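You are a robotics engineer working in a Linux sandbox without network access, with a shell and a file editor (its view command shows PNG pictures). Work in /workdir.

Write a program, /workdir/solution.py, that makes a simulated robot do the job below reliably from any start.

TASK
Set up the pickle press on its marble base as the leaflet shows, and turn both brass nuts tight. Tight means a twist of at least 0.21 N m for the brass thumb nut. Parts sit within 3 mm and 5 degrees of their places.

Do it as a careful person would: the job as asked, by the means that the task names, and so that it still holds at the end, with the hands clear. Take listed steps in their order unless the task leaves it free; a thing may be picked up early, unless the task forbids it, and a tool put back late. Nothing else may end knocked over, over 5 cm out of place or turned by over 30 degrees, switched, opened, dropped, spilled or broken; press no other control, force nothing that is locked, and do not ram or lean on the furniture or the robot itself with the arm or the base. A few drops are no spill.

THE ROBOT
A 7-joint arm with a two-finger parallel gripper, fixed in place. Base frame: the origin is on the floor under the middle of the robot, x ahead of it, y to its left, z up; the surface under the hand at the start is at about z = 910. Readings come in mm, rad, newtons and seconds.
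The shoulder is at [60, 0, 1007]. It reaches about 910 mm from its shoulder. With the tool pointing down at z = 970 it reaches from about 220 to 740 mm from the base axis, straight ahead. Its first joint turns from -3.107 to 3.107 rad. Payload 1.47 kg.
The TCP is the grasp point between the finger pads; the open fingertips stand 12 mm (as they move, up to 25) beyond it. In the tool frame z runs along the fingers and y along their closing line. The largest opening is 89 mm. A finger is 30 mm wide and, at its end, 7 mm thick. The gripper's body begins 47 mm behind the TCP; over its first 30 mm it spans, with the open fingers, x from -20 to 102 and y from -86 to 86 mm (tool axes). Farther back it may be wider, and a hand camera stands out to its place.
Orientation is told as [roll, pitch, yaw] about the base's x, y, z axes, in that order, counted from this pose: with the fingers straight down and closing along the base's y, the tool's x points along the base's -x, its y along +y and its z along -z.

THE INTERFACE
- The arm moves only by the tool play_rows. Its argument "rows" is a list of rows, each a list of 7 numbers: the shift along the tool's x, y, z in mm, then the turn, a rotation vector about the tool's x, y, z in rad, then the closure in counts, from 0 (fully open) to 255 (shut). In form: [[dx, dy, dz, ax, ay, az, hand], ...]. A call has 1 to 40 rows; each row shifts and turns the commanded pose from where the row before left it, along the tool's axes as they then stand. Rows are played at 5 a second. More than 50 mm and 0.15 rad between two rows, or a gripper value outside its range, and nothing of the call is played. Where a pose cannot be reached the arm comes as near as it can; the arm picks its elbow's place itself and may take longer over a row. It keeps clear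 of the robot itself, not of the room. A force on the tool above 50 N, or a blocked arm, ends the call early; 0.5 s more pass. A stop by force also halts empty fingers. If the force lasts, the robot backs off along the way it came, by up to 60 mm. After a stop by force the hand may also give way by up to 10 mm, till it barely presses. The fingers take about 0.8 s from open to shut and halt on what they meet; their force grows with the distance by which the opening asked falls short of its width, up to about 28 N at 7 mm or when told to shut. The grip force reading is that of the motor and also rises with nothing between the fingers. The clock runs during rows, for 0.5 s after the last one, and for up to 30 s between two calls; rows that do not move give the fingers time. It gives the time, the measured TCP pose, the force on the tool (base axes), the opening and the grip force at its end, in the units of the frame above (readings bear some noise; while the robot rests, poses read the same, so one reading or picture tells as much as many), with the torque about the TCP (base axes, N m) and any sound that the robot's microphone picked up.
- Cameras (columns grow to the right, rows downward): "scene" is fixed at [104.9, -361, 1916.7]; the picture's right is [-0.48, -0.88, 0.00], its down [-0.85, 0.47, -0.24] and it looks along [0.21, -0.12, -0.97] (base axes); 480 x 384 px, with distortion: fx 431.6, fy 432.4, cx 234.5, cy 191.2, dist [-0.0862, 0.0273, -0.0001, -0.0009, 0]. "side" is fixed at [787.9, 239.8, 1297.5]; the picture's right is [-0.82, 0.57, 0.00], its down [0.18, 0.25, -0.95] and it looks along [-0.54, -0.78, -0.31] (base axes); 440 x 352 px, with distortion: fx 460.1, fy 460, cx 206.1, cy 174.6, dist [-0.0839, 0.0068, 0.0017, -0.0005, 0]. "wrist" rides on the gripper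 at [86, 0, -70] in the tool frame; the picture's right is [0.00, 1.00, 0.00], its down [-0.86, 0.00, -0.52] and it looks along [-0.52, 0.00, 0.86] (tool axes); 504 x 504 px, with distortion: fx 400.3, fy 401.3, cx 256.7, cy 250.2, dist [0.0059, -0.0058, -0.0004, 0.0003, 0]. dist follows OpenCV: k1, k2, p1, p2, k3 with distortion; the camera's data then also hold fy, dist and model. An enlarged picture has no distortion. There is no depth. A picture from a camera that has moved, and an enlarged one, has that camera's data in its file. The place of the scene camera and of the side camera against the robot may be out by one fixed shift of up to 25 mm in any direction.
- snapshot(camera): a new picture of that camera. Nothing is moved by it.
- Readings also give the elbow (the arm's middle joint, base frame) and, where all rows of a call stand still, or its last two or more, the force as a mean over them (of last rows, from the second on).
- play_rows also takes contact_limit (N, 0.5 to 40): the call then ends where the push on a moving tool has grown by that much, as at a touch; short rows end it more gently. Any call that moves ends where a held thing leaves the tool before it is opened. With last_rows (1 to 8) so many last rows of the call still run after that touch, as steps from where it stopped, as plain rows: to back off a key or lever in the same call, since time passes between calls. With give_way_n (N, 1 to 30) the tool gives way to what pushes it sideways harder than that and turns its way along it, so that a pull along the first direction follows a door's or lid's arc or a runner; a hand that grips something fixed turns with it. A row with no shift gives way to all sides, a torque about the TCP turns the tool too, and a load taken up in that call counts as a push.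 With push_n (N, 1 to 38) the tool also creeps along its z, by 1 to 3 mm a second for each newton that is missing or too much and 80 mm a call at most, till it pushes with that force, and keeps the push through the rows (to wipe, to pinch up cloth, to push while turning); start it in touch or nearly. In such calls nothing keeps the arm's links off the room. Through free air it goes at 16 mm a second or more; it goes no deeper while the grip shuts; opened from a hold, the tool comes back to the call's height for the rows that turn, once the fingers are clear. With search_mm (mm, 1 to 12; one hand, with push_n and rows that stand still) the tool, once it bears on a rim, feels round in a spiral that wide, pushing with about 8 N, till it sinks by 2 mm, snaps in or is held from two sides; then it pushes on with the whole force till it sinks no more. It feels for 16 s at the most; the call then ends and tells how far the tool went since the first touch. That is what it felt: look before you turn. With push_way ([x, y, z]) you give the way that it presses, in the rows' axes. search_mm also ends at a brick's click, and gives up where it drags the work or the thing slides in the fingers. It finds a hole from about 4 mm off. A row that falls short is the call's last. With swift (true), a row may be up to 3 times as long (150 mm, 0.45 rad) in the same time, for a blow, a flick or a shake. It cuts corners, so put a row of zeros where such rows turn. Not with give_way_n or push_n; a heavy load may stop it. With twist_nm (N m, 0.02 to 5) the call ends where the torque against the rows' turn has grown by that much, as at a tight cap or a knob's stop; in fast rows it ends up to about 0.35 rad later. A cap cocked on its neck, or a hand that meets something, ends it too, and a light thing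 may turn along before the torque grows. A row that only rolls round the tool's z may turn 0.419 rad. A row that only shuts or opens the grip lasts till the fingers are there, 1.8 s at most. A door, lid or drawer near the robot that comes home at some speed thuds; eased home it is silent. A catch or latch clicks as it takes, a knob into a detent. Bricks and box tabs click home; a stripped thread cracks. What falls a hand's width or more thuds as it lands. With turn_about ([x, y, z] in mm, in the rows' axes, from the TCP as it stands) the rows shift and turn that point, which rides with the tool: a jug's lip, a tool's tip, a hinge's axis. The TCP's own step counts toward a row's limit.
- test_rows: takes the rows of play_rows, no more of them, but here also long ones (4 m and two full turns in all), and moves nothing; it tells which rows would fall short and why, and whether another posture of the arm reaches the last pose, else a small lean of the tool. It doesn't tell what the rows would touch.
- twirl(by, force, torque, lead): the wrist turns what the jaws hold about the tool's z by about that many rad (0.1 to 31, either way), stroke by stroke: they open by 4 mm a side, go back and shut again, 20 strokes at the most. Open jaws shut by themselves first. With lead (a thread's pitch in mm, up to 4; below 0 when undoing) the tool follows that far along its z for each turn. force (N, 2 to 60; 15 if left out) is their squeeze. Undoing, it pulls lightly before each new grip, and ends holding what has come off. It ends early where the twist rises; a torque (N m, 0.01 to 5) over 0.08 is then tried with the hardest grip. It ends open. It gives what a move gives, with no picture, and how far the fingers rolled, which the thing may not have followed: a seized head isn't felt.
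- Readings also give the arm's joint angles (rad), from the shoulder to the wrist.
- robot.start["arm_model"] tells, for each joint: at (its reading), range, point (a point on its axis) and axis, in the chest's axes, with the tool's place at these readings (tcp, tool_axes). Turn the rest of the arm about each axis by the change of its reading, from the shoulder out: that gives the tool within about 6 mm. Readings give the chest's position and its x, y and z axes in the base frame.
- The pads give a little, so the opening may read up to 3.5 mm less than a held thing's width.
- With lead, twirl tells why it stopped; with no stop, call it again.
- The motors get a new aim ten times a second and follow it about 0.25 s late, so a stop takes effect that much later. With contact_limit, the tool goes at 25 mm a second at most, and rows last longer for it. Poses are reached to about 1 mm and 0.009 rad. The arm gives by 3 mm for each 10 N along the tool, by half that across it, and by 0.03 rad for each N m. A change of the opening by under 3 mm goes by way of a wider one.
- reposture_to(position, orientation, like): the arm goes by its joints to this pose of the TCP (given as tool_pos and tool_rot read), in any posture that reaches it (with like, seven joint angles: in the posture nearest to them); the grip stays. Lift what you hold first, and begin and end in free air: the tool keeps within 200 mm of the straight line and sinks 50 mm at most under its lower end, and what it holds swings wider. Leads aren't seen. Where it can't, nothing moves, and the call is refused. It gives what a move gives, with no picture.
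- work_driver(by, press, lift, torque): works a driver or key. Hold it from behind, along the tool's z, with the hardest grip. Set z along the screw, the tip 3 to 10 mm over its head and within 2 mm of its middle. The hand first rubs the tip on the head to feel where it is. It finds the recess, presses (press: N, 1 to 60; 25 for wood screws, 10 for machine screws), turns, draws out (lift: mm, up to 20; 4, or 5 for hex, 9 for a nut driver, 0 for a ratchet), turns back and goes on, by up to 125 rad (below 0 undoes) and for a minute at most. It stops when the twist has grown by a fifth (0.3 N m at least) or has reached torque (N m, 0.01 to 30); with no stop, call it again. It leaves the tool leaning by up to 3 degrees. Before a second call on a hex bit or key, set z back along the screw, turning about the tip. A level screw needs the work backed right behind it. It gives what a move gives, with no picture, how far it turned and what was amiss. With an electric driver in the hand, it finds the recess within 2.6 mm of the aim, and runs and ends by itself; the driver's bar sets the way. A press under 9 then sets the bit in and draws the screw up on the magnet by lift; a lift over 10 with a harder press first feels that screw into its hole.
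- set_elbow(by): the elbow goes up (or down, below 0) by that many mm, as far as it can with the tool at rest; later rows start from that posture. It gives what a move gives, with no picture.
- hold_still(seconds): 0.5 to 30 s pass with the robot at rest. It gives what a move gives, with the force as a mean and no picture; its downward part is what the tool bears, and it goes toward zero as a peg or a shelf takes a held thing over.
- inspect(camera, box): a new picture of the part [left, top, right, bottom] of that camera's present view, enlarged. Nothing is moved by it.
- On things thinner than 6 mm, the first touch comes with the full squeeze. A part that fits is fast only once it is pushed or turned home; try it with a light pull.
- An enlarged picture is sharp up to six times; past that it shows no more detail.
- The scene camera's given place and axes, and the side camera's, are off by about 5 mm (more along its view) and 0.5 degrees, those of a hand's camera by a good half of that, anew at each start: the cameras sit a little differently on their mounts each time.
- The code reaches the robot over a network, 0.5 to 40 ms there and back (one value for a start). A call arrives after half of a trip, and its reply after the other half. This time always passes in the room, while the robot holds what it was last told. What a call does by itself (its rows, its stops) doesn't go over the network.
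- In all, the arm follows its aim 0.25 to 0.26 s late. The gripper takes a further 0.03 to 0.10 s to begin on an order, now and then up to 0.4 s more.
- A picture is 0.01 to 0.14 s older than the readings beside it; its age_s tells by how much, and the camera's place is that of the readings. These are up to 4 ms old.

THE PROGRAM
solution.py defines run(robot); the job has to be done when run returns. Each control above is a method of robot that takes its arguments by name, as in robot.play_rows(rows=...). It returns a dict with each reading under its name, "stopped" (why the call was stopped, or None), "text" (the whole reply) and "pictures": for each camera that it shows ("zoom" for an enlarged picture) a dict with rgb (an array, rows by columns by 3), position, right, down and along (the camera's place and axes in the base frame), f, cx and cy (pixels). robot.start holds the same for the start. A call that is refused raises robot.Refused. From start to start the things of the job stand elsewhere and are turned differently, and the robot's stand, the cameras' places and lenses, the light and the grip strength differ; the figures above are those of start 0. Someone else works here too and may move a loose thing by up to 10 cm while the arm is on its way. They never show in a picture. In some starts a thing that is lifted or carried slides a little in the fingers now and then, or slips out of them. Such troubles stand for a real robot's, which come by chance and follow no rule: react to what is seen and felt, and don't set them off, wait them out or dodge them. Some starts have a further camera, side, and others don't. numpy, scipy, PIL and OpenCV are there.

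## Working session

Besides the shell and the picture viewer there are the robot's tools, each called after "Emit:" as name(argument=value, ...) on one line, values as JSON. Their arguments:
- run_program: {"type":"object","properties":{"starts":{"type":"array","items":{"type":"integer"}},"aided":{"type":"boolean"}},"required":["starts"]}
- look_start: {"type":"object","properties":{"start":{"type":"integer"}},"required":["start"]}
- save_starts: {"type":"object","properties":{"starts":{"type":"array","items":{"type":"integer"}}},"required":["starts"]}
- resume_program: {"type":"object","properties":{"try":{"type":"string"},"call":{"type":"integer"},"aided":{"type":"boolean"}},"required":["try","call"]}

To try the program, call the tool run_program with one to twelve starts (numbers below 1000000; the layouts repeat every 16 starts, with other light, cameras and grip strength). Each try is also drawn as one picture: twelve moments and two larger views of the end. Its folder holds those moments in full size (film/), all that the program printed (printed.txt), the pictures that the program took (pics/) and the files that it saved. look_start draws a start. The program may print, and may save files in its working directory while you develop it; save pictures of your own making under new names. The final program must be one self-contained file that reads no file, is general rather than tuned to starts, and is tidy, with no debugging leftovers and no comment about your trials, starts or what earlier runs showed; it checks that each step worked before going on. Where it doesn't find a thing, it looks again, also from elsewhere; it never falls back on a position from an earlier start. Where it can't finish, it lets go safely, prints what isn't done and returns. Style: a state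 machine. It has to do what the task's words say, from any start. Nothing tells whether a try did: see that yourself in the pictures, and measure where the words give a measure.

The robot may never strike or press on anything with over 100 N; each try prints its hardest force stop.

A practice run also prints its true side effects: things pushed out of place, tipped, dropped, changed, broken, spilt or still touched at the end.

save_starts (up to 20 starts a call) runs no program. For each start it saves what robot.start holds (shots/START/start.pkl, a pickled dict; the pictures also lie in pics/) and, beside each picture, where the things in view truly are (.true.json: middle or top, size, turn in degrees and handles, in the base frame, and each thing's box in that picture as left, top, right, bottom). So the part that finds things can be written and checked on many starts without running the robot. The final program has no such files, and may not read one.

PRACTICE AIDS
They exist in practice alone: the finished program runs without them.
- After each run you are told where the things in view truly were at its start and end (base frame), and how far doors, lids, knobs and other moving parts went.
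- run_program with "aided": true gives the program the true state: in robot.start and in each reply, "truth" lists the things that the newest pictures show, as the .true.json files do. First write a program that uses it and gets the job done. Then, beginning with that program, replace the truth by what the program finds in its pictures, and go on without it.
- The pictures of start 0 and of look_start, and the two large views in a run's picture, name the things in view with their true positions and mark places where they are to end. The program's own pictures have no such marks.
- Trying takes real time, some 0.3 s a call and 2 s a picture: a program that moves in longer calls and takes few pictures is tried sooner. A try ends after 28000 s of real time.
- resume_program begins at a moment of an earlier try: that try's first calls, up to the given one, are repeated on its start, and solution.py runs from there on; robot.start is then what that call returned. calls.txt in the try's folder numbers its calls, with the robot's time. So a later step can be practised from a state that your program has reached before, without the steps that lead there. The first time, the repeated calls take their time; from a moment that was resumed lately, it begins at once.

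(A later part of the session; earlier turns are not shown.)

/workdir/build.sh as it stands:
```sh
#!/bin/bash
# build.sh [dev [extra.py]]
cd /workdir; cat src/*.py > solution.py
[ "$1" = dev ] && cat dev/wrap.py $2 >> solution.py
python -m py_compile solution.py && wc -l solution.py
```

```bash
cd /workdir && cat src/a_geom.py src/d_grasp.py
```

```text
"""Sets up the pickle press on its marble base and turns both brass nuts tight.

Units are mm, rad and N. A "frame" is a 4 x 4 transform; a part's frame has its origin in the middle
of its foot and z along its axis. A "pose" of the hand is [x, y, z, roll, pitch, yaw] as the robot
reads it, with the yaw unwrapped so that it tells the wrist joint's turn.
"""
from dataclasses import dataclass, field
from functools import lru_cache, partial
from itertools import product

import cv2
import numpy as np
from scipy import ndimage
from scipy.optimize import least_squares
from scipy.spatial.transform import Rotation

rad = np.radians
UP = np.array([0., 0., 1.])
COUNTER = 910.
SHOULDER = np.array([60., 0., 1007.])
TOOL_DOWN = np.diag([-1., 1., -1.])
FULL_OPENING = 88.9


class Trouble(Exception):
    """A step did not go as planned."""


# ---------------------------------------------------------------- geometry

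def unit(v):
    return v / np.maximum(np.linalg.norm(v, axis=-1, keepdims=True), 1e-9)


def frame(origin=(0, 0, 0), turn=(0, 0, 0)):
    T = np.eye(4)
    T[:3, :3] = Rotation.from_rotvec(turn).as_matrix()
    T[:3, 3] = origin
    return T


def about(point, turn):
    return frame(point, turn) @ frame(-np.asarray(point))


def apply(T, points):
    return np.asarray(points) @ T[:3, :3].T + T[:3, 3]


def invert(T):
    return np.linalg.inv(T)


def angle(T):
    return Rotation.from_matrix(T[:3, :3]).magnitude()


def tilt(T):
    return np.arccos(np.clip(T[2, 2], -1, 1))


def heading(T):
    return np.arctan2(T[1, 0], T[0, 0])


def lined_up(turn):
    """The smallest turn that lays a line as this one does."""
    return (turn + np.pi / 2) % np.pi - np.pi / 2


def span(low, high, step):
    return np.linspace(low, high, int(np.ceil((high - low) / step)) + 1)


def grid(*axes):
    return np.stack(np.meshgrid(*axes, indexing='ij'), -1).reshape(-1, len(axes))


def circle(radius, z, step, x=0.):
    a = span(0, 2 * np.pi, min(step / max(radius, 1e-3), 0.8))[:-1]
    return np.c_[x + radius * np.cos(a), radius * np.sin(a), np.full_like(a, z)]


class Tube:
    """An upright cylinder, hollow if it has an inner radius; its radii are less by taper at its foot."""

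    def __init__(self, outer, low, high, inner=0., x=0., taper=0.):
        self.outer, self.low, self.high, self.inner, self.x = outer, low, high, inner, x
        self.slope = taper / (high - low)

    def distance(self, p):
        r = np.hypot(p[..., 0] - self.x, p[..., 1]) + self.slope * (self.high - p[..., 2])
        d = np.maximum(r - self.outer, np.maximum(self.low - p[..., 2], p[..., 2] - self.high))
        return np.maximum(d, self.inner - r) if self.inner else d

    def surface(self, step):
        rings = [(r, z) for r in span(self.inner, self.outer, step) for z in (self.low, self.high)]
        rings += [(r, z) for r in (self.inner, self.outer) if r for z in span(self.low, self.high, step)[1:-1]]
        return np.vstack([circle(max(r - self.slope * (self.high - z), 0), z, step, self.x) for r, z in rings])


class Box:
    def __init__(self, xs, ys, zs):
        self.low, self.high = np.sort(np.array([xs, ys, zs], float)).T

    def distance(self, p):
        d = np.maximum(self.low - p, p - self.high)
        return np.maximum(d[..., 0], np.maximum(d[..., 1], d[..., 2]))

    def surface(self, step):
        p = grid(*[span(a, b, step) for a, b in zip(self.low, self.high)])
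        return p[self.distance(p) > -1e-6]

    def edges(self):
        corners = grid(*zip(self.low, self.high))
        return [(a, b) for a in corners for b in corners if (a < b).sum() == 1 and (a <= b).all()]


def tip_length(opening):
    """How far the fingertips stand beyond the TCP."""
    return np.sqrt(55 ** 2 - (35.465 - (FULL_OPENING - opening) / 2) ** 2) - 30.04


def hand_solids(opening):
    """The fingers, the gripper's body, the camera and the wrist, in the tool frame."""
    y, tip = opening / 2, tip_length(opening)
    solids = [Box((-20, 20), (-54, 54), (-80, -47)), Box((-40, 40), (-54, 54), (-165, -80)),
              Box((-62, -40), (-25, 25), (-137, -93)), Box((40, 72), (-12, 12), (-135, -70)),
              Box((72, 104), (-16, 16), (-100, -53)), Tube(52, -290, -165)]
    for s in (-1, 1):
        solids += [Box((-15, 15), (s * y, s * (y + 7)), (tip - 40, tip)),
                   Box((-8, 8), (s * (y + 7), s * (y + 13.5)), (tip - 40, tip - 9)),
                   Box((-16, 16), (s * y, s * (y + 27)), (tip - 55, tip - 36)),
                   Box((-20, 20), (s * y, s * min(y + 50, 86)), (-75, tip - 55))]
    return solids


# ---------------------------------------------------------------- the parts

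@dataclass(eq=False)
class Kind:
    """Shape and look of a part."""
    name: str
    solids: list                 # the first one bears the part's colour
    colour: tuple                # mean and spread of log(R/G), log(B/G) and brightness, against the counter
    circles: list = ()           # visible round edges: radius, z, x
    bead: tuple = ()             # a rolled rim: its radius, its z and half its thickness
    limbs: list = ()             # round sides seen in outline: radius and z at both ends, x
    step: float = 2.             # distance between points along its edges

    @property
    def round(self):
        return isinstance(self.solids[0], Tube)

    @property
    def height(self):
        return self.surface(6)[:, 2].max()

    @property
    def radius(self):
        return np.linalg.norm(self.surface(6)[:, :2], axis=1).max()

    @lru_cache(maxsize=None)
    def surface(self, step):
        points = np.vstack([s.surface(step) for s in self.solids])
        return points[np.min([s.distance(points) for s in self.solids], 0) > -0.01]

    def nearest(self, T, other):
        """Of the frames in which the part looks as it does at T, the one most like the other."""
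        turn = invert(T) @ other
        spin = np.arctan2(turn[1, 0] - turn[0, 1], turn[0, 0] + turn[1, 1])
        return T @ frame(turn=UP * (spin if self.round else np.pi * np.round(spin / np.pi)))

    def edges(self, eye):
        """Points on the part's edges and the edges' directions, for a camera at eye (part frame)."""
        points, along = [], []
        for r, z, x in self.circles:
            points.append(circle(r, z, min(self.step, r / 5), x))
            along.append(np.cross(UP, points[-1] - [x, 0, z]) / r)
        for side in (1, -1) if self.bead else ():
            core = circle(*self.bead[:2], self.step)
            along.append(unit(np.cross(UP, core)))
            points.append(core + side * self.bead[2] * unit(np.cross(along[-1], core - eye)))
        lines = [] if self.round else self.solids[0].edges()
        for r0, z0, r1, z1, x in self.limbs:
            grazing = (r0 + (r1 - r0) * (eye[2] - z0) / (z1 - z0)) / max(np.hypot(eye[0] - x, eye[1]), 1e-3)
            if grazing < 0.95:
                for a in np.arctan2(eye[1], eye[0] - x) + np.array([-1, 1]) * np.arccos(grazing):
                    lines.append([np.array([x + r * np.cos(a), r * np.sin(a), z]) for r, z in ((r0, z0), (r1, z1))])
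        for a, b in lines:
            length = np.linalg.norm(b - a)
            points.append(a + np.outer(span(1, length - 1, self.step), b - a) / length)
            along.append(np.tile((b - a) / length, (len(points[-1]), 1)))
        return np.vstack(points), np.vstack(along)


POST_X = 86.
WOOD = ((0.15, -0.235, 0.1), (0.045, 0.06, 0.3))
BASE = Kind('marble base',
            [Box((-109.8, 109.8), (-72.4, 72.4), (2, 23.5)), Tube(55, 23.5, 28, 49.5)]
            + [Tube(r, 23.5, top, x=x) for r, top in ((7.5, 125), (4, 150)) for x in (-POST_X, POST_X)],
            ((-0.13, 0.165, 0.45), (0.035, 0.04, 0.4)),
            circles=[(49.4, 27.8, 0), (55.2, 28, 0)] + [(r, z, x) for r, z in ((7.4, 124.8), (3.1, 150))
                                                        for x in (-POST_X, POST_X)],
            limbs=[(*limb, x) for limb in ((7.45, 26, 7.45, 124), (3.95, 126, 3.95, 148)) for x in (-POST_X, POST_X)],
            step=4)
DISH = Kind('drip dish', [Tube(62.5, 4.7, 9.2, 49), Tube(48, 0, 4.7), Tube(65, 4.7, 24, 62, taper=2.7)],
            ((-0.37, 0.42, 0.), (0.11, 0.09, 0.55)),
            circles=[(59.8, 11.6, 0), (48.9, 9.7, 0), (47, 5.2, 0), (62.1, 5.2, 0)], bead=(63.1, 23.6, 1.5), step=3)
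BASKET = Kind('cucumber basket', [Tube(43, 40, 44), Tube(45.1, 0, 66, 43.4), Tube(44, 0, 40)],
              ((-0.24, -0.2, 0.5), (0.045, 0.09, 0.4)),
              circles=[(45.7, 1.5, 0), (44.3, 43.6, 0)], bead=(44.95, 65.9, 1.4),
              limbs=[(45.7, 2, 45.7, 62, 0)], step=2.5)
PLATE = Kind('pressing plate', [Tube(42, 0, 11), Tube(10, 11, 37)], WOOD,
             circles=[(41.9, 10.7, 0), (42, 1.7, 0), (40.5, 0, 0), (8, 37, 0)], limbs=[(10, 13, 10, 33, 0)])
BLOCK = Kind('pressing block', [Tube(21, 28, 40), Tube(21, 0, 28, 11)],
             ((-0.46, -0.15, -0.2), (0.09, 0.07, 0.45)),
             circles=[(20.7, 39.3, 0), (20.8, 0.3, 0), (12.6, 0, 0), (10.6, 2, 0)],
             limbs=[(21, 2, 21, 38, 0)], step=1.5)
BAR = Kind('cross bar', [Box((-107.8, 107.8), (-15.9, 15.9), (0.2, 17.9))], WOOD,
           circles=[(4.95, z, x) for z in (0.2, 17.9) for x in (-POST_X, POST_X)], step=3)
NUT = Kind('thumb nut', [Tube(15, 6, 16, 4.2), Tube(9, 0, 6, 4.2)],
           ((0.19, -0.84, 0.), (0.1, 0.19, 0.6)),
           circles=[(14.65, 16, 0), (4.5, 16, 0), (14.75, 6.1, 0), (8.6, 0, 0), (4.3, 0, 0), (9, 5.9, 0)],
           limbs=[(14.9, 7, 14.9, 15, 0), (9, 0.5, 9, 6, 0)], step=1.2)

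# ---------------------------------------------------------------- grasps

@dataclass(frozen=True)
class Grip:
    """How a kind of part is held. Heights are in the part's frame."""
    width: float                 # what the opening reads with the part between the pads
    opening: float               # the opening with which the fingers go around it
    middle: float                # height of the place that is pinched
    bottom: float = 0.           # the fingertips stay above this height
    leans: tuple = ()            # turns about the closing line, in degrees; they add reach
    rim: float = 0.              # radius of the rim, if that is what is pinched
    shift: float = 0.            # how far off its middle it is held, towards the camera

    @property
    def parted(self):
        """The opening with which the fingers let go."""
        return min(self.width + 10, FULL_OPENING)


LEANS = (0, 8, -8, 15, -15, 22, -22)
GRIPS = {DISH: Grip(6, 15, 18, 11.5, LEANS[:5], rim=62.2),
         BASKET: Grip(5.6, 16, 58, 46.5, LEANS[:5], rim=44.2),
         PLATE: Grip(20, 38, 25, 12.5, LEANS),
         BLOCK: Grip(41.2, 58, 20, 8, LEANS),
         BAR: Grip(32, 48, 9, 1.5, (0, 8, 15, 22), shift=12),
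         NUT: Grip(29.6, 44, 10.5, 1.5, LEANS)}
FALLEN_GRIPS = {PLATE: Grip(83.6, FULL_OPENING, 5.5), BLOCK: GRIPS[BLOCK], BAR: Grip(18, 36, 9), NUT: GRIPS[NUT]}
ENDWISE_GRIPS = {BLOCK: Grip(39.6, 54, 20), NUT: Grip(15.8, 30, 8)}    # across the two faces of a part on its side
PAD = 14.                        # half the width of a pad


@dataclass(eq=False)
class Part:
    kind: Kind
    seat: tuple = (0, 0, 0)      # its place, in the base's frame
    entry: float = 0.            # how far above that place it begins to be guided
    T: np.ndarray = None         # where it was last seen
    done: bool = False
    dropped: bool = False        # whether it may lie in any way
    troubles: float = 0.
    hint: np.ndarray = None      # where to look first while its frame is unknown
    blocked: list = field(default_factory=list)    # where the fingertips were bound when they met something

    @property
    def middle(self):
        return apply(self.T, UP * self.kind.height / 2)


@dataclass
class Grasp:
    grip: Grip
    hand: np.ndarray             # the hand's frame in the part's frame
    in_hand: np.ndarray          # the part's frame in the tool frame, once the fingers have shut
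    back: np.ndarray             # the step from the grasp to the pose from which the hand goes in
    cocked: float = 0.           # by how much the opening may then read more than the grip's width


def holds(kind):
    """The hand's frames in the part's frame, but for turns about the part's axis, each with its cost."""
    grip = GRIPS[kind]
    for side in (1, -1) if grip.rim else (1,):
        for lean in rad(grip.leans):
            hand = to_frames([0, 0, 0, 0, -lean, 0])
            depth = (grip.middle - grip.bottom - PAD * abs(np.sin(lean))) / np.cos(lean)
            hand[:3, 3] = [-grip.shift, side * grip.rim, grip.middle] + hand[:3, 2] * (depth - tip_length(grip.width))
            yield hand, 350 * abs(lean)


def rolls(kind):
    """Turns about its length with which the bar can be taken close to a wall."""
    return [0.] if kind.round else rad([0, 6, -6, 10, -10, 14, -14])


def spins(kind):
    return [frame(turn=UP * a) for a in rad(np.arange(0, 360, 15 if kind.round else 180))]


def turning_ways(kind, T, turn):
    """Ways to turn a fallen part towards upright by at most this angle; the bar is only rolled until it drops flat.

    Each is the grip, the hand's roll, pitch and yaw for taking the part, and its roll and pitch for letting go.
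    """
    grip, turn, top = FALLEN_GRIPS[kind], min(turn, tilt(T)), np.arctan2(T[1, 2], T[0, 2])
    if not kind.round:
        return [(grip, (0, pitch, heading(T) + back), Rotation.from_euler('yx', [pitch, roll]).as_euler('xyz')[:2])
                for pitch, back, roll in product(rad([0, -12, -22]), (0, np.pi), rad([45, -45]))]
    around = abs(T[2, 2]) > 0.99
    if turn:
        pitches = span(max(turn - rad(30), 0), min(turn, rad(60)) + 1e-6, rad(15))
        yaws = rad(np.arange(0, 360, 15)) if around else [top]
        return [(grip, (0, pitch, yaw), (0, pitch - turn)) for pitch in pitches for yaw in yaws]
    yaws = [(grip, top + yaw) for yaw in rad(np.arange(0, 360, 15 if around else 180))]
    if kind in ENDWISE_GRIPS and abs(T[2, 2]) < 0.35:
        yaws += [(ENDWISE_GRIPS[kind], top + yaw) for yaw in rad([90, 270])]
    return [(grip, (0, pitch, yaw), (0, pitch)) for pitch in rad([0, -12, 12, -24, 24]) for grip, yaw in yaws]


def turnings(kind, T, turn):
    """Those ways in which the pads get a hold while the hand stays off the ground, with the pose for taking it."""
    steps = grid(span(-12, 12, 1), [0.], span(0, 14, 1))      # of the fingertips' middle from the pinched place
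    for grip, angles, release in turning_ways(kind, T, turn):
        hand = to_frames([*apply(T, UP * grip.middle), *angles]) @ frame(-UP * tip_length(grip.width))
        part, hold = apply(invert(hand) @ T, kind.surface(3)), np.minimum(steps[:, 2], PAD - np.abs(steps[:, 0]))
        turned = to_frames([0, 0, 0, *release, 0])
        for up, opening, least in ((hand[2, :3], grip.width, 1.5), (turned[2, :3], grip.parted, -1.5)):
            hold[steps @ up + (hand_points(opening) @ up).min() < (part @ up).min() + least] = 0
        if hold.max() >= 2:
            yield grip, to_pose(hand @ frame(steps[hold.argmax()])), release


def fingertips(pose, opening):
    return apply(to_frames(pose), [[0, side * (opening / 2 + 4), tip_length(opening)] for side in (1, -1)])


def backed(pose, by):
    """The pose drawn back along the fingers."""
    return pose - np.r_[to_frames(pose)[:3, 2] * by, 0, 0, 0]


def tightness(room, poses, opening):
    """The cost of having the hand at these poses, which grows as things come nearer."""
    return {0: np.inf, 2: 200, 6: 60, 12: 0}[room.clearance(poses, hand_points(opening))]


def placings(room, kind, hold, goal, entry):
    """The poses in which the hand can set a part down at a goal, each with its cost."""
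    found = []
    for spin in spins(kind):
        pose = to_pose(goal @ spin @ hold)
        way = [pose, raised(pose, entry + 4)]
        if reachable(way, FULL_REACH).all():
            cost = tightness(room, way, GRIPS[kind].parted) + 4 * max(0, stretch(raised(pose, entry + 25)) - 630)
            if cost < np.inf:
                found.append((pose, cost))
    return found
```

```bash
cd /workdir && cat src/b_vision.py
```

```text
# ---------------------------------------------------------------- pictures

def sample(image, uv):
    uv = np.asarray(uv, np.float32).reshape(-1, uv.shape[-2], 2)
    return cv2.remap(image, uv, None, cv2.INTER_LINEAR, borderMode=cv2.BORDER_CONSTANT)


def log_colour(rgb):
    c = np.log(cv2.GaussianBlur(rgb.astype(np.float32), (0, 0), 0.9) + 6)
    return np.dstack([c[..., 0] - c[..., 1], c[..., 2] - c[..., 1], c[..., 1]])


def counter_colour(pictures):
    """A camera's colour of the speckled counter, against which all other colours are told."""
    speckled = []
    for picture in pictures:
        c = log_colour(picture['rgb'])
        detail = np.abs(c[..., 2] - cv2.GaussianBlur(c[..., 2], (0, 0), 3))
        busy = cv2.medianBlur(np.uint8(np.clip(detail * 600, 0, 255)), 21)
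        speckled.append(c[(busy >= np.percentile(busy, 70)) & (c[..., 0] > 0.1) & (c[..., 2] > 3.3)])
    return np.median(np.vstack(speckled), 0)


def told_frame(picture):
    """The frame of a camera as its picture's data give it."""
    camera = np.eye(4)
    camera[:3] = np.stack([picture[k] for k in ('right', 'down', 'along', 'position')], 1)
    return camera


class View:
    """A picture with its camera's geometry, the counter's colour in it, and the hand (solids, frame) that it shows."""

    def __init__(self, picture, camera, counter=None, hand=None):
        self.rgb, self.counter, self.hand = picture['rgb'], counter, hand
        self.axes, self.eye = camera[:3, :3], camera[:3, 3]
        self.K = np.array([[picture['f'], 0, picture['cx']], [0, picture.get('fy', picture['f']), picture['cy']],
                           [0, 0, 1]], float)
        self.dist = np.array(picture.get('dist', np.zeros(5)), float)
        self.cache = {}

    def project(self, points):
        c = (points - self.eye) @ self.axes
        depth = np.maximum(c[..., 2], 1.)
        x, y = np.clip(c[..., 0] / depth, -1.2, 1.2), np.clip(c[..., 1] / depth, -1.2, 1.2)
        if self.dist.any():
            k1, k2, p1, p2, k3 = self.dist
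            r = x * x + y * y
            gain = 1 + r * (k1 + r * (k2 + r * k3))
            x, y = x * gain + 2 * p1 * x * y + p2 * (r + 2 * x * x), y * gain + p1 * (r + 2 * y * y) + 2 * p2 * x * y
        return np.stack([x * self.K[0, 0] + self.K[0, 2], y * self.K[1, 1] + self.K[1, 2]], -1)

    def sweep(self, image, points, shifts):
        """An image's values where the points appear, for each of these shifts of them."""
        c, s = np.float32((points - self.eye) @ self.axes).T, np.float32(shifts @ self.axes).T
        uv = np.float32(self.project(points)).T
        depth, f = np.maximum(c[2] + s[2, :, None], 1), np.float32(self.K.diagonal())
        u, v = ((f[i] * c[i] + f[i] * s[i, :, None]) / depth + (uv[i] - f[i] * c[i] / c[2]) for i in (0, 1))
        return cv2.remap(image, u, v, cv2.INTER_LINEAR, borderMode=cv2.BORDER_CONSTANT)

    def rays(self, uv):
        flat = cv2.undistortPoints(np.float64(uv).reshape(-1, 1, 2), self.K, self.dist).reshape(-1, 2)
        return unit(np.c_[flat, np.ones(len(flat))] @ self.axes.T)

    def on_counter(self, uv):
        rays = self.rays(uv)
        return self.eye + rays * ((COUNTER - self.eye[2]) / rays[:, 2:])

    def pixel(self, point):
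        """The size of a pixel at this point."""
        return max((point - self.eye) @ self.axes[:, 2], 30) / self.K[0, 0]

    def frames(self, points, border=3):
        uv = self.project(points)
        return ((uv > border) & (uv < np.array(self.rgb.shape[1::-1]) - 1 - border)).all(-1)

    def sees(self, points, own, others):
        """Which points lie in the picture and are hidden neither by their own part nor by others."""
        seen = self.frames(points)

        def hide(solids, T, starts, ways, steps, margin):
            local = apply(invert(T), starts[seen, None] + ways[seen, None] * steps[:, None])
            seen[seen] = ~np.any([(s.distance(local) < margin).any(1) for s in solids], 0)

        ways, steps = unit(self.eye - points), np.r_[1.5:30:1.5, 30:200:4]
        steps = steps[steps < np.linalg.norm(self.eye - points, axis=1).mean()]
        hide(*own, points, ways, steps, -0.4)
        for solids, T in others:
            hide(solids, T, points, ways, steps[1:], 0.8)
        if self.hand:
            far = min(np.linalg.norm(self.eye - points, axis=1).min(), 150)
            hide(*self.hand, np.broadcast_to(self.eye, points.shape), -ways, np.arange(55, far, 3.), 1.)
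            hide(*self.hand, points, ways, steps[1:20], 0.8)
        return seen

    def likeness(self, kind, tolerance):
        """How well each pixel's colour fits the part, from 0 to 1."""
        if (kind, tolerance) not in self.cache:
            mean, spread = np.float32(kind.colour)
            misfit = (((log_colour(self.rgb) - self.counter - mean) / spread / tolerance) ** 2).sum(-1)
            self.cache[kind, tolerance] = np.float32(1 / (1 + misfit ** 3))
        return self.cache[kind, tolerance]

    def edge_field(self, blur):
        """Each pixel's edge direction as a doubled angle, scaled by the squared contrast, and that contrast."""
        blur = 0.7 * 1.3 ** max(0, round(np.log(blur / 0.7) / np.log(1.3)))
        if blur not in self.cache:
            r, g, b = cv2.split(cv2.GaussianBlur(self.rgb.astype(np.float32), (0, 0), blur))
            level = cv2.GaussianBlur(r + g + b, (0, 0), 4 * blur + 4) / 3 + 15
            image = np.dstack([(r + g + b) / 3, 1.5 * (r - g), 1.5 * (b - g)])
            gy, gx = np.gradient(image, axis=(0, 1)) * (np.float32(2.5 * np.hypot(blur, 1)) / level[..., None])
            self.cache[blur] = np.dstack([a.sum(-1) for a in (gx * gx - gy * gy, 2 * gx * gy, gx * gx + gy * gy)])
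        return self.cache[blur]


class Outline:
    """The edges and the coloured skin that a part shows in one view, in the part's frame."""

    def __init__(self, kind, T, view, others, thin=1):
        self.kind, self.view = kind, view
        points, along = (a[::thin] for a in kind.edges(apply(invert(T), view.eye)))
        skin = kind.solids[0].surface(kind.step * 3)
        skin = skin[::max(1, len(skin) * thin // 400)]
        seen = view.sees(apply(T, np.vstack([points, skin])), (kind.solids, T), others)
        self.points, self.along = points[seen[:len(points)]], along[seen[:len(points)]]
        self.skin = skin[seen[len(points):]]
        self.pixel = view.pixel(apply(T, UP * kind.height / 2))

    def placed(self, T):
        """The edge points, the directions across the edges, and those directions in the picture as doubled angles."""
        points = apply(T, self.points)
        across = unit(np.cross(points - self.view.eye, self.along @ T[:3, :3].T))
        t = unit(self.view.project(points + self.along @ T[:3, :3].T * 0.2) - self.view.project(points))
        return points, across, np.c_[t[:, 1] ** 2 - t[:, 0] ** 2, -2 * t[:, 0] * t[:, 1]]

    def colour(self, T, shifts):
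        if not len(self.skin):
            return np.zeros(len(shifts))
        return self.view.sweep(self.view.likeness(self.kind, 3.2), apply(T, self.skin), shifts).mean(1)

    def rough_scores(self, T, shifts, blur):
        """How well the part fits the picture at each of these shifts."""
        points, _, angle = self.placed(T)
        (cos, sin), f = np.float32(angle).T, self.view.sweep(self.view.edge_field(blur / self.pixel), points, shifts)
        return ((f[..., 0] * cos + f[..., 1] * sin) / (f[..., 2] + 0.01)).mean(1) + 0.5 * self.colour(T, shifts)

    def nearest_edges(self, T, window):
        """For each edge point: how far across lies the picture's edge, and how clear it is (0 to 1)."""
        points, across, angle = self.placed(T)
        window = max(window, 1.5 * self.pixel)
        offsets = np.linspace(-1.5 * window, 1.5 * window, 31)
        f = sample(self.view.edge_field(max(window / 6, 0.1) / self.pixel),
                   self.view.project(points[:, None] + across[:, None] * offsets[:, None]))
        strength = np.sqrt(np.maximum((f[..., :2] * angle[:, None]).sum(-1), 0))
        left, middle, right = strength[:, :-2], strength[:, 1:-1], strength[:, 2:]
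        peaks = middle >= np.maximum(left, right)
        worth = peaks * middle / (middle + 0.1) * np.exp(-0.5 * (offsets[1:-1] / window) ** 2)
        at = np.arange(len(points)), worth.argmax(1)
        shift = 0.5 * (left[at] - right[at]) / np.minimum(left[at] - 2 * middle[at] + right[at], -1e-6)
        found = offsets[1:-1][at[1]] + np.clip(shift, -1, 1) * (offsets[1] - offsets[0])
        return points, across, found, (worth[at] > 0) * middle[at] ** 2 / (middle[at] ** 2 + 0.05 ** 2)


FLAT = [8, 8, 0.1, 0.0005, 0.0005, 0.05]     # the slack of a thing that can only slide on the counter
NUDGED = [1.5, 1.5, 0.1, 0.0005, 0.0005, 0.015]
STILL = [0.4, 0.4, 0.1, 0.0005, 0.0005, 0.003]
LOOSE = [5, 5, 3, 0.02, 0.02, 0.05]


@dataclass
class Fit:
    T: np.ndarray
    edges: float = 0.            # share of the part's visible edges that the pictures show
    colour: float = 0.           # share of its visible skin that has its colour
    size: int = 1                # how many points of its edges are visible

    @property
    def bonus(self):
        return 0.5 * min(self.colour, 0.8)

    @property
    def score(self):
        return self.edges + self.bonus

    @property
    def merit(self):
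        """The score by which different stances compare: the one that explains more of the picture is better."""
        return self.edges + 0.27 * np.log(self.size)

    @property
    def good(self):
        return self.edges > (0.6 if self.colour > 0.15 else 0.76)

    @property
    def sure(self):
        return self.good and self.edges > 0.73


def best_of(*fits):
    return max(fits, key=lambda fit: (fit.good, fit.score))


def outlines(kind, T, views, others, thin=1):
    return [o for o in (Outline(kind, T, v, others, thin) for v in views) if len(o.points) * thin >= 24]


def refine(kind, T, views, others, slack, axes=np.eye(3), windows=(3, 2, 1.2, 0.7, 0.5)):
    """Pulls a part's frame onto the pictures' edges. slack: how far it may shift and turn along these axes."""
    moved, shown = np.zeros(6), []
    for i, window in enumerate(windows):
        if i in (0, 2):
            shown = outlines(kind, T, views, others)
        if not shown:
            return Fit(T)
        middle = apply(T, UP * kind.height / 2)
        points, across, found, clear = map(np.concatenate, zip(*[o.nearest_edges(T, window) for o in shown]))
        noise = np.concatenate([np.full(len(o.points), np.hypot(0.15, 0.6 * o.pixel)) for o in shown])
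        J = np.c_[across @ axes, np.cross(points - middle, across) @ axes]
        prior, step = 1 / np.square(slack), np.zeros(6)
        for _ in range(5):
            weight = 0.1 * clear / noise ** 2 / (1 + ((found - J @ step) / np.maximum(noise, window / 4)) ** 2)
            step = np.linalg.solve((J.T * weight) @ J + np.diag(prior), (J.T * weight) @ found - prior * moved)
        moved += step
        T = frame(middle + axes @ step[:3], axes @ step[3:]) @ frame(-middle) @ T
    hits = clear / (1 + ((found - J @ step) / (2.5 * noise)) ** 4)
    colour = np.average([o.colour(T, np.zeros((1, 3)))[0] for o in shown], weights=[len(o.points) for o in shown])
    return Fit(T, hits.sum() / (len(hits) + 8), colour, len(hits))


def search(kind, seeds, shifts, views, others, slack, axes=np.eye(3)):
    """Tries each seed frame at each shift, and refines the most promising ones."""
    tried = []
    for T in seeds:
        shown = outlines(kind, T, views, others, thin=2)
        if shown:
            scores = np.average([o.rough_scores(T, shifts, 0.45 * kind.step) for o in shown], 0,
                                [len(o.points) for o in shown])
            for _ in range(4 if len(seeds) == 1 else 2 if len(seeds) < 9 else 1):
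                peak = scores.argmax()
                tried.append((scores[peak], frame(shifts[peak]) @ T))
                scores[np.linalg.norm(shifts - shifts[peak], axis=1) < 1.6 * kind.step] = -1
    tried.sort(key=lambda t: -t[0])
    fits = [refine(kind, T, views, others, slack, axes) for score, T in tried[:5 + len(seeds) // 8]
            if score > 0.6 * tried[0][0]]
    return max(fits, key=lambda fit: fit.merit + fit.bonus, default=Fit(seeds[0]))


def follow(kind, guesses, shifts, view, others, tight, slack, axes=np.eye(3)):
    """Fits a part near the first of these frames, within the tight slack unless the picture speaks against that."""
    def refined(T):
        return refine(kind, T, [view], others, slack, axes)

    still = refine(kind, guesses[0], [view], others, tight, axes)
    if still.edges > 0.87:
        return still
    best = best_of(search(kind, guesses[:1], shifts, [view], others, slack, axes), *map(refined, guesses))
    nearer = 2.5 * unit(view.eye - best.T[:3, 3])    # depth is the hardest to tell
    for step in () if kind is BASE else (nearer, -nearer):
        while (other := refined(frame(step) @ best.T)).score > best.score + 0.01:
            best = other
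    return best if best.score > still.score + 0.04 else still


def stances(kind, yaw, fallen):
    """Families of turns (yaw, pitch, roll) in which a part may rest, each with whether it then lies askew."""
    if kind.round:
        around = np.arange(0, 360, 15)
        families = [([(0, 0, 0)], False), ([(0, 180, 0)], False), (grid(around, [90], [0]), False),
                    (grid(around[::2], [12, 25, 40], [0]), True), (grid(around[::2], [62, 118, 141, 162], [0]), True)]
    else:
        families = [(grid([-3, -1, 1, 3], [0], [0]), False), (grid([-3, -1, 1, 3], [0], [90]), False),
                    (grid([-4, 0, 4], [-24, -16, -10, -5, 0, 5, 10, 16, 24], [-25, 0, 25, 90]), True)]
    return [(rad(turns) + [yaw, 0, 0], askew) for turns, askew in families[:None if fallen else 1]]


def resting(kind, turn, spot, support):
    """The frame of a part that rests, so turned, on a surface, with its middle over the spot."""
    T = frame(turn=Rotation.from_euler('ZYX', turn).as_rotvec())
    lowest = 0. if kind is BASE else apply(T, kind.surface(6))[:, 2].min()
    return frame(np.r_[spot - apply(T, UP * kind.height / 2)[:2], support - lowest]) @ T


def candidates(kind, views, middle, supports):
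    """Spots around middle where the pictures show a patch of the part's colour and size: (spot, yaw, support)."""
    cell, body = 3., kind.solids[0]
    xs = np.arange(-560, 561, cell)
    cells = grid(middle[0] + xs, middle[1] + xs, [0.]).reshape(len(xs), len(xs), 3)
    near = np.arange(-int(kind.radius / cell) - 5, int(kind.radius / cell) + 6) * cell
    top = body.surface(6)[:, 2].max()
    yaws = [0.] if kind.round else rad(np.arange(0, 180, 6))
    best = np.full(cells.shape[:2], -1.)
    which = np.zeros(cells.shape[:2] + (2,))
    for support in COUNTER + np.array(supports):
        points = cells + UP * (support + top - 3)
        shown = [v.frames(points) for v in views]
        likeness = sum(sample(v.likeness(kind, 2.2), v.project(points)) for v in views) / (np.sum(shown, 0) + 0.3)
        for yaw in yaws:
            local = apply(frame(turn=UP * -yaw), grid(near, near, [0.])).reshape(len(near), len(near), 3)
            d = np.hypot(*local.T[:2]) - body.outer if kind.round else body.distance(local + UP * top / 2)
            inside, around = d < -1, (d > 4) & (d < 14)
            response = cv2.filter2D(np.float32(likeness), -1, inside / inside.sum() - 0.8 * around / around.sum())
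            which[response > best] = yaw, support
            best = np.maximum(best, response)
    peaks = np.argwhere((best == ndimage.maximum_filter(best, 11)) & (best > 0.06))
    peaks = sorted(map(tuple, peaks), key=lambda at: -best[at])[:8]
    return [(cells[at][:2], *which[at]) for at in peaks]


def clearest(views, point, count):
    """The views that show a point largest."""
    showing = [v for v in views if v.sees(point[None], ([], np.eye(4)), [])[0] and v.frames(point, 25)]
    return sorted(showing, key=lambda v: np.linalg.norm(v.eye - point))[:count]


def find(kind, views, middle, others, possible, fallen=False, supports=(0, 12, 22)):
    """The best fit of a part anywhere in these views.

    possible: tells whether its middle can be at a point; fallen: whether it may lie in any way;
    supports: the heights above the counter on which it may rest.
    """
    spots = candidates(kind, views, middle, [0] if kind is BASE else supports)
    spots = [(spot, yaw, support) for spot, yaw, support in spots if possible(np.r_[spot, support + kind.height / 2])]
    reach = (51, 9) if kind is BAR else (21, 21) if kind.radius > 44 else (9, 9)
    shifts = grid(*[span(-r, r, 0.75 * kind.step) for r in reach], [0.])
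    best = Fit(np.eye(4))
    for spot, yaw, support in spots[:3 if fallen else 5]:
        near = clearest(views, np.r_[spot, support + kind.height / 2], 3 if fallen else 4)
        sight = np.mean([unit(v.eye - np.r_[spot, support]) for v in near] + [UP * 1e-3], 0)
        levels = [0.] if kind is BASE else span(0, 24, 4) - min(support - COUNTER, 12 if support > COUNTER + 24 else 24)
        tried = (apply(frame(turn=UP * yaw), shifts) + np.outer(levels, sight / sight[2])[:, None]).reshape(-1, 3)
        fits = []
        for turns, askew in stances(kind, yaw, fallen):
            if askew and max(entry[2].edges for entry in fits) > 0.85:
                break
            slack = FLAT if kind is BASE else [10, 10, 8] + ([0.3] * 3 if askew else [0.01, 0.01, 0.2])
            fit = search(kind, [resting(kind, turn, spot, support) for turn in turns], tried, near, others, slack)
            fit = fit if possible(apply(fit.T, UP * kind.height / 2)) else Fit(fit.T)
            fits.append((fit.good, fit.merit - 0.04 * askew, fit))
        best = best_of(best, max(fits, key=lambda entry: entry[:2])[2])
        if best.sure:
            break
    return best


# ---------------------------------------------------------------- the camera's mount and the room

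def match_pictures(pictures):
    """Pairs of pixels that show the same speck in two pictures: (first, second, its pixels, the other's)."""
    sift = cv2.SIFT_create(contrastThreshold=0.008)
    found = [sift.detectAndCompute(cv2.cvtColor(p['rgb'], cv2.COLOR_RGB2GRAY), None) for p in pictures]
    pixels = [np.array([k.pt for k in keys]) - 0.25 for keys, _ in found]
    matches = []
    for i in range(len(pictures)):
        for j in range(i):
            pairs = np.array([(a.queryIdx, a.trainIdx) for a, b in cv2.BFMatcher().knnMatch(found[i][1], found[j][1], 2)
                              if a.distance < 0.8 * b.distance])
            if len(pairs) >= 10:
                matches.append((i, j, pixels[i][pairs[:, 0]], pixels[j][pairs[:, 1]]))
    return matches


def calibrate(shots, matches, mount):
    """The camera's true frame in the tool frame: with it the counter's specks lie still from picture to picture."""
    def apart(change, pairs):
        views = [View(picture, T @ mount @ frame(change[:3], change[3:])) for picture, (_, T) in shots]
        return [(views[i].on_counter(a) - views[j].on_counter(b))[:, :2] for i, j, a, b in pairs]

    change = np.zeros(6)
    for limit in (14, 4, 1.5):
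        kept = []
        for (i, j, a, b), gap in zip(matches, apart(change, matches)):
            flat = np.linalg.norm(gap, axis=1) < limit
            if flat.sum() >= 25:
                kept.append((i, j, *(c[flat][::1 + flat.sum() // 200] for c in (a, b))))
        if len(kept) < 4:
            raise Trouble('the counter shows too little to check the hand camera against')
        change = least_squares(lambda c: np.concatenate(apart(c, kept)).ravel(), change, loss='soft_l1',
                               f_scale=limit / 4, x_scale=[1, 1, 1, .003, .003, .003]).x
    return mount @ frame(change[:3], change[3:])


def bare_counter(views, cells):
    """Which of these cells at the counter's height show the same specks from two sides, so that nothing covers them."""
    def local(image):
        return cv2.GaussianBlur(image, (0, 0), 2.5)

    patterns = []
    for view in views:
        plan = sample(cv2.GaussianBlur(log_colour(view.rgb)[..., 2], (0, 0), 0.7), view.project(cells))
        detail = (plan - local(plan)) * ndimage.binary_erosion(view.frames(cells), iterations=5)
        patterns.append(detail / np.sqrt(local(detail ** 2) + 0.0002))
    agreement = np.max([local(a * patterns[j]) for i, a in enumerate(patterns) for j in range(i)
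                        if np.linalg.norm(views[i].eye - views[j].eye) > 90], 0)
    bare = ndimage.binary_opening(cv2.GaussianBlur(agreement, (0, 0), 3) > 0.6, iterations=8)
    bare = ndimage.binary_fill_holes(bare) & ndimage.binary_closing(bare, iterations=6)
    return ndimage.binary_erosion(bare, iterations=3)


def triangulate(views, matches):
    cloud = []
    for i, j, first, second in matches:
        a, b, apart = views[i].rays(first), views[j].rays(second), views[j].eye - views[i].eye
        c = np.minimum((a * b).sum(1), 0.9999)
        s, t = (a @ apart - c * (b @ apart)) / (1 - c * c), (c * (a @ apart) - b @ apart) / (1 - c * c)
        p, q = views[i].eye + a * s[:, None], views[j].eye + b * t[:, None]
        sure = (np.linalg.norm(p - q, axis=1) < 2) & (c < np.cos(rad(8))) & (s > 100) & (t > 100)
        cloud.append((p + q)[sure] / 2)
    return np.vstack(cloud)


def steep_planes(cloud, clear):
    """Walls and the standing leaflet, as (normal, offset); the points in clear lie in front of them all."""
    cloud = cloud[cloud[:, 2] > COUNTER + 25]
    cloud = cloud[np.unique(np.round(cloud / 6), axis=0, return_index=True)[1]]
    planes, dice = [], np.random.default_rng(0)
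    while len(cloud) >= 12 and len(planes) < 5:
        a, b, c = cloud[dice.integers(len(cloud), size=(3, 4000))]
        normals = unit(np.cross(b - a, c - a))
        normals *= np.sign(((SHOULDER - a) * normals).sum(1))[:, None]
        offsets = (a * normals).sum(1)
        fit = (np.abs(normals[:, 2] - 0.25) < 0.35) & ((clear @ normals.T - offsets).min(0) > 20)
        on = (np.abs(cloud @ normals.T - offsets) < 3) & fit
        on = on[:, on.sum(0).argmax()]
        if on.sum() < 12:
            break
        middle = cloud[on].mean(0)
        normal = np.linalg.svd(cloud[on] - middle, full_matrices=False)[2][2]
        if abs(normal[2]) < 0.1:
            normal = np.r_[np.linalg.svd((cloud[on] - middle)[:, :2], full_matrices=False)[2][1], 0]
        normal *= np.sign((SHOULDER - middle) @ normal)
        planes.append((normal, middle @ normal))
        cloud = cloud[((cloud - middle) @ normal > 12) & ~on]
    return planes
```

```bash
cd /workdir && sed -n 266,297p src/e_job.py; ls runs | tail -20; df -h /workdir | tail -1
```

```text
        if part.kind is BLOCK and abs(part.T[2, 2]) < 0.5:    # only a look at one of its ends tells where its hole is
            ahead = bearing(part.middle)
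            self.look_at(part.middle, ahead + np.pi + lined_up(np.arctan2(part.T[1, 2], part.T[0, 2]) - ahead))
            self.sight(part)
        return self.approach

    def review(self):
        """Finds the base anew, after a part has missed its place."""
        base = self.base
        self.trouble = None
        views = self.two_looks(base.middle)
        fit = best_of(refine(BASE, base.T, views, self.others(base), FLAT), self.find_in(base, views))
        if fit.good:
            self.shift_press(fit.T)
        return self.approach

    # ------------------------------------------------------------ picking up

    def free_spots(self, part):
        """Frames on the bare counter where a part can be put down for a new grasp, the nearest first."""
        room, kind, spots = self.room(part), part.kind, []
        foot = kind.solids[0].surface(8) * [1, 1, 0]
        around = np.vstack([(foot[:, None] + circle(10, 0, 8)).reshape(-1, 3), circle(52, 0, 4), circle(30, 0, 4)])
        hand = np.vstack([foot, *(circle(r, 0, 8) for r in span(5, 75, 7))])
        for r, a in grid(np.arange(320, 561, 30), bearing(self.middle) + rad(np.arange(-40, 41, 4))):
            for yaw in [0.] if kind.round else rad(np.arange(0, 180, 15)):
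                spot = frame([SHOULDER[0] + r * np.cos(a), r * np.sin(a), COUNTER + ASIDE_GAP], UP * yaw)
                highest = room.maps[0][room.cells(apply(spot, hand))].max()
                if highest < COUNTER + 30 and not room.covered(apply(spot, around)):
                    spots.append(spot)
                    break
        return sorted(spots, key=lambda T: np.linalg.norm(T[:3, 3] - (part.middle + self.middle) / 2))
038_start123
038_start124
038_start125
038_start126
038_start127
038_start128
038_start129
039_start119
040_start130
040_start131
040_start132
040_start133
040_start134
040_start135
040_start136
040_start137
040_start138
040_start139
040_start140
040_start141
/dev/vda        252G  6.9G   75G   9% /
```

```bash
cd /workdir && ./build.sh && cp solution.py release_041.py && grep -n -i -E "open\(|pickle\.|truth|imwrite|\.save|TODO|debug" solution.py; awk 'length>120' solution.py | wc -l; md5sum solution.py
```

```text
1769 solution.py
0
ffb5a985668a0379f01946f08e67abb5  solution.py
```

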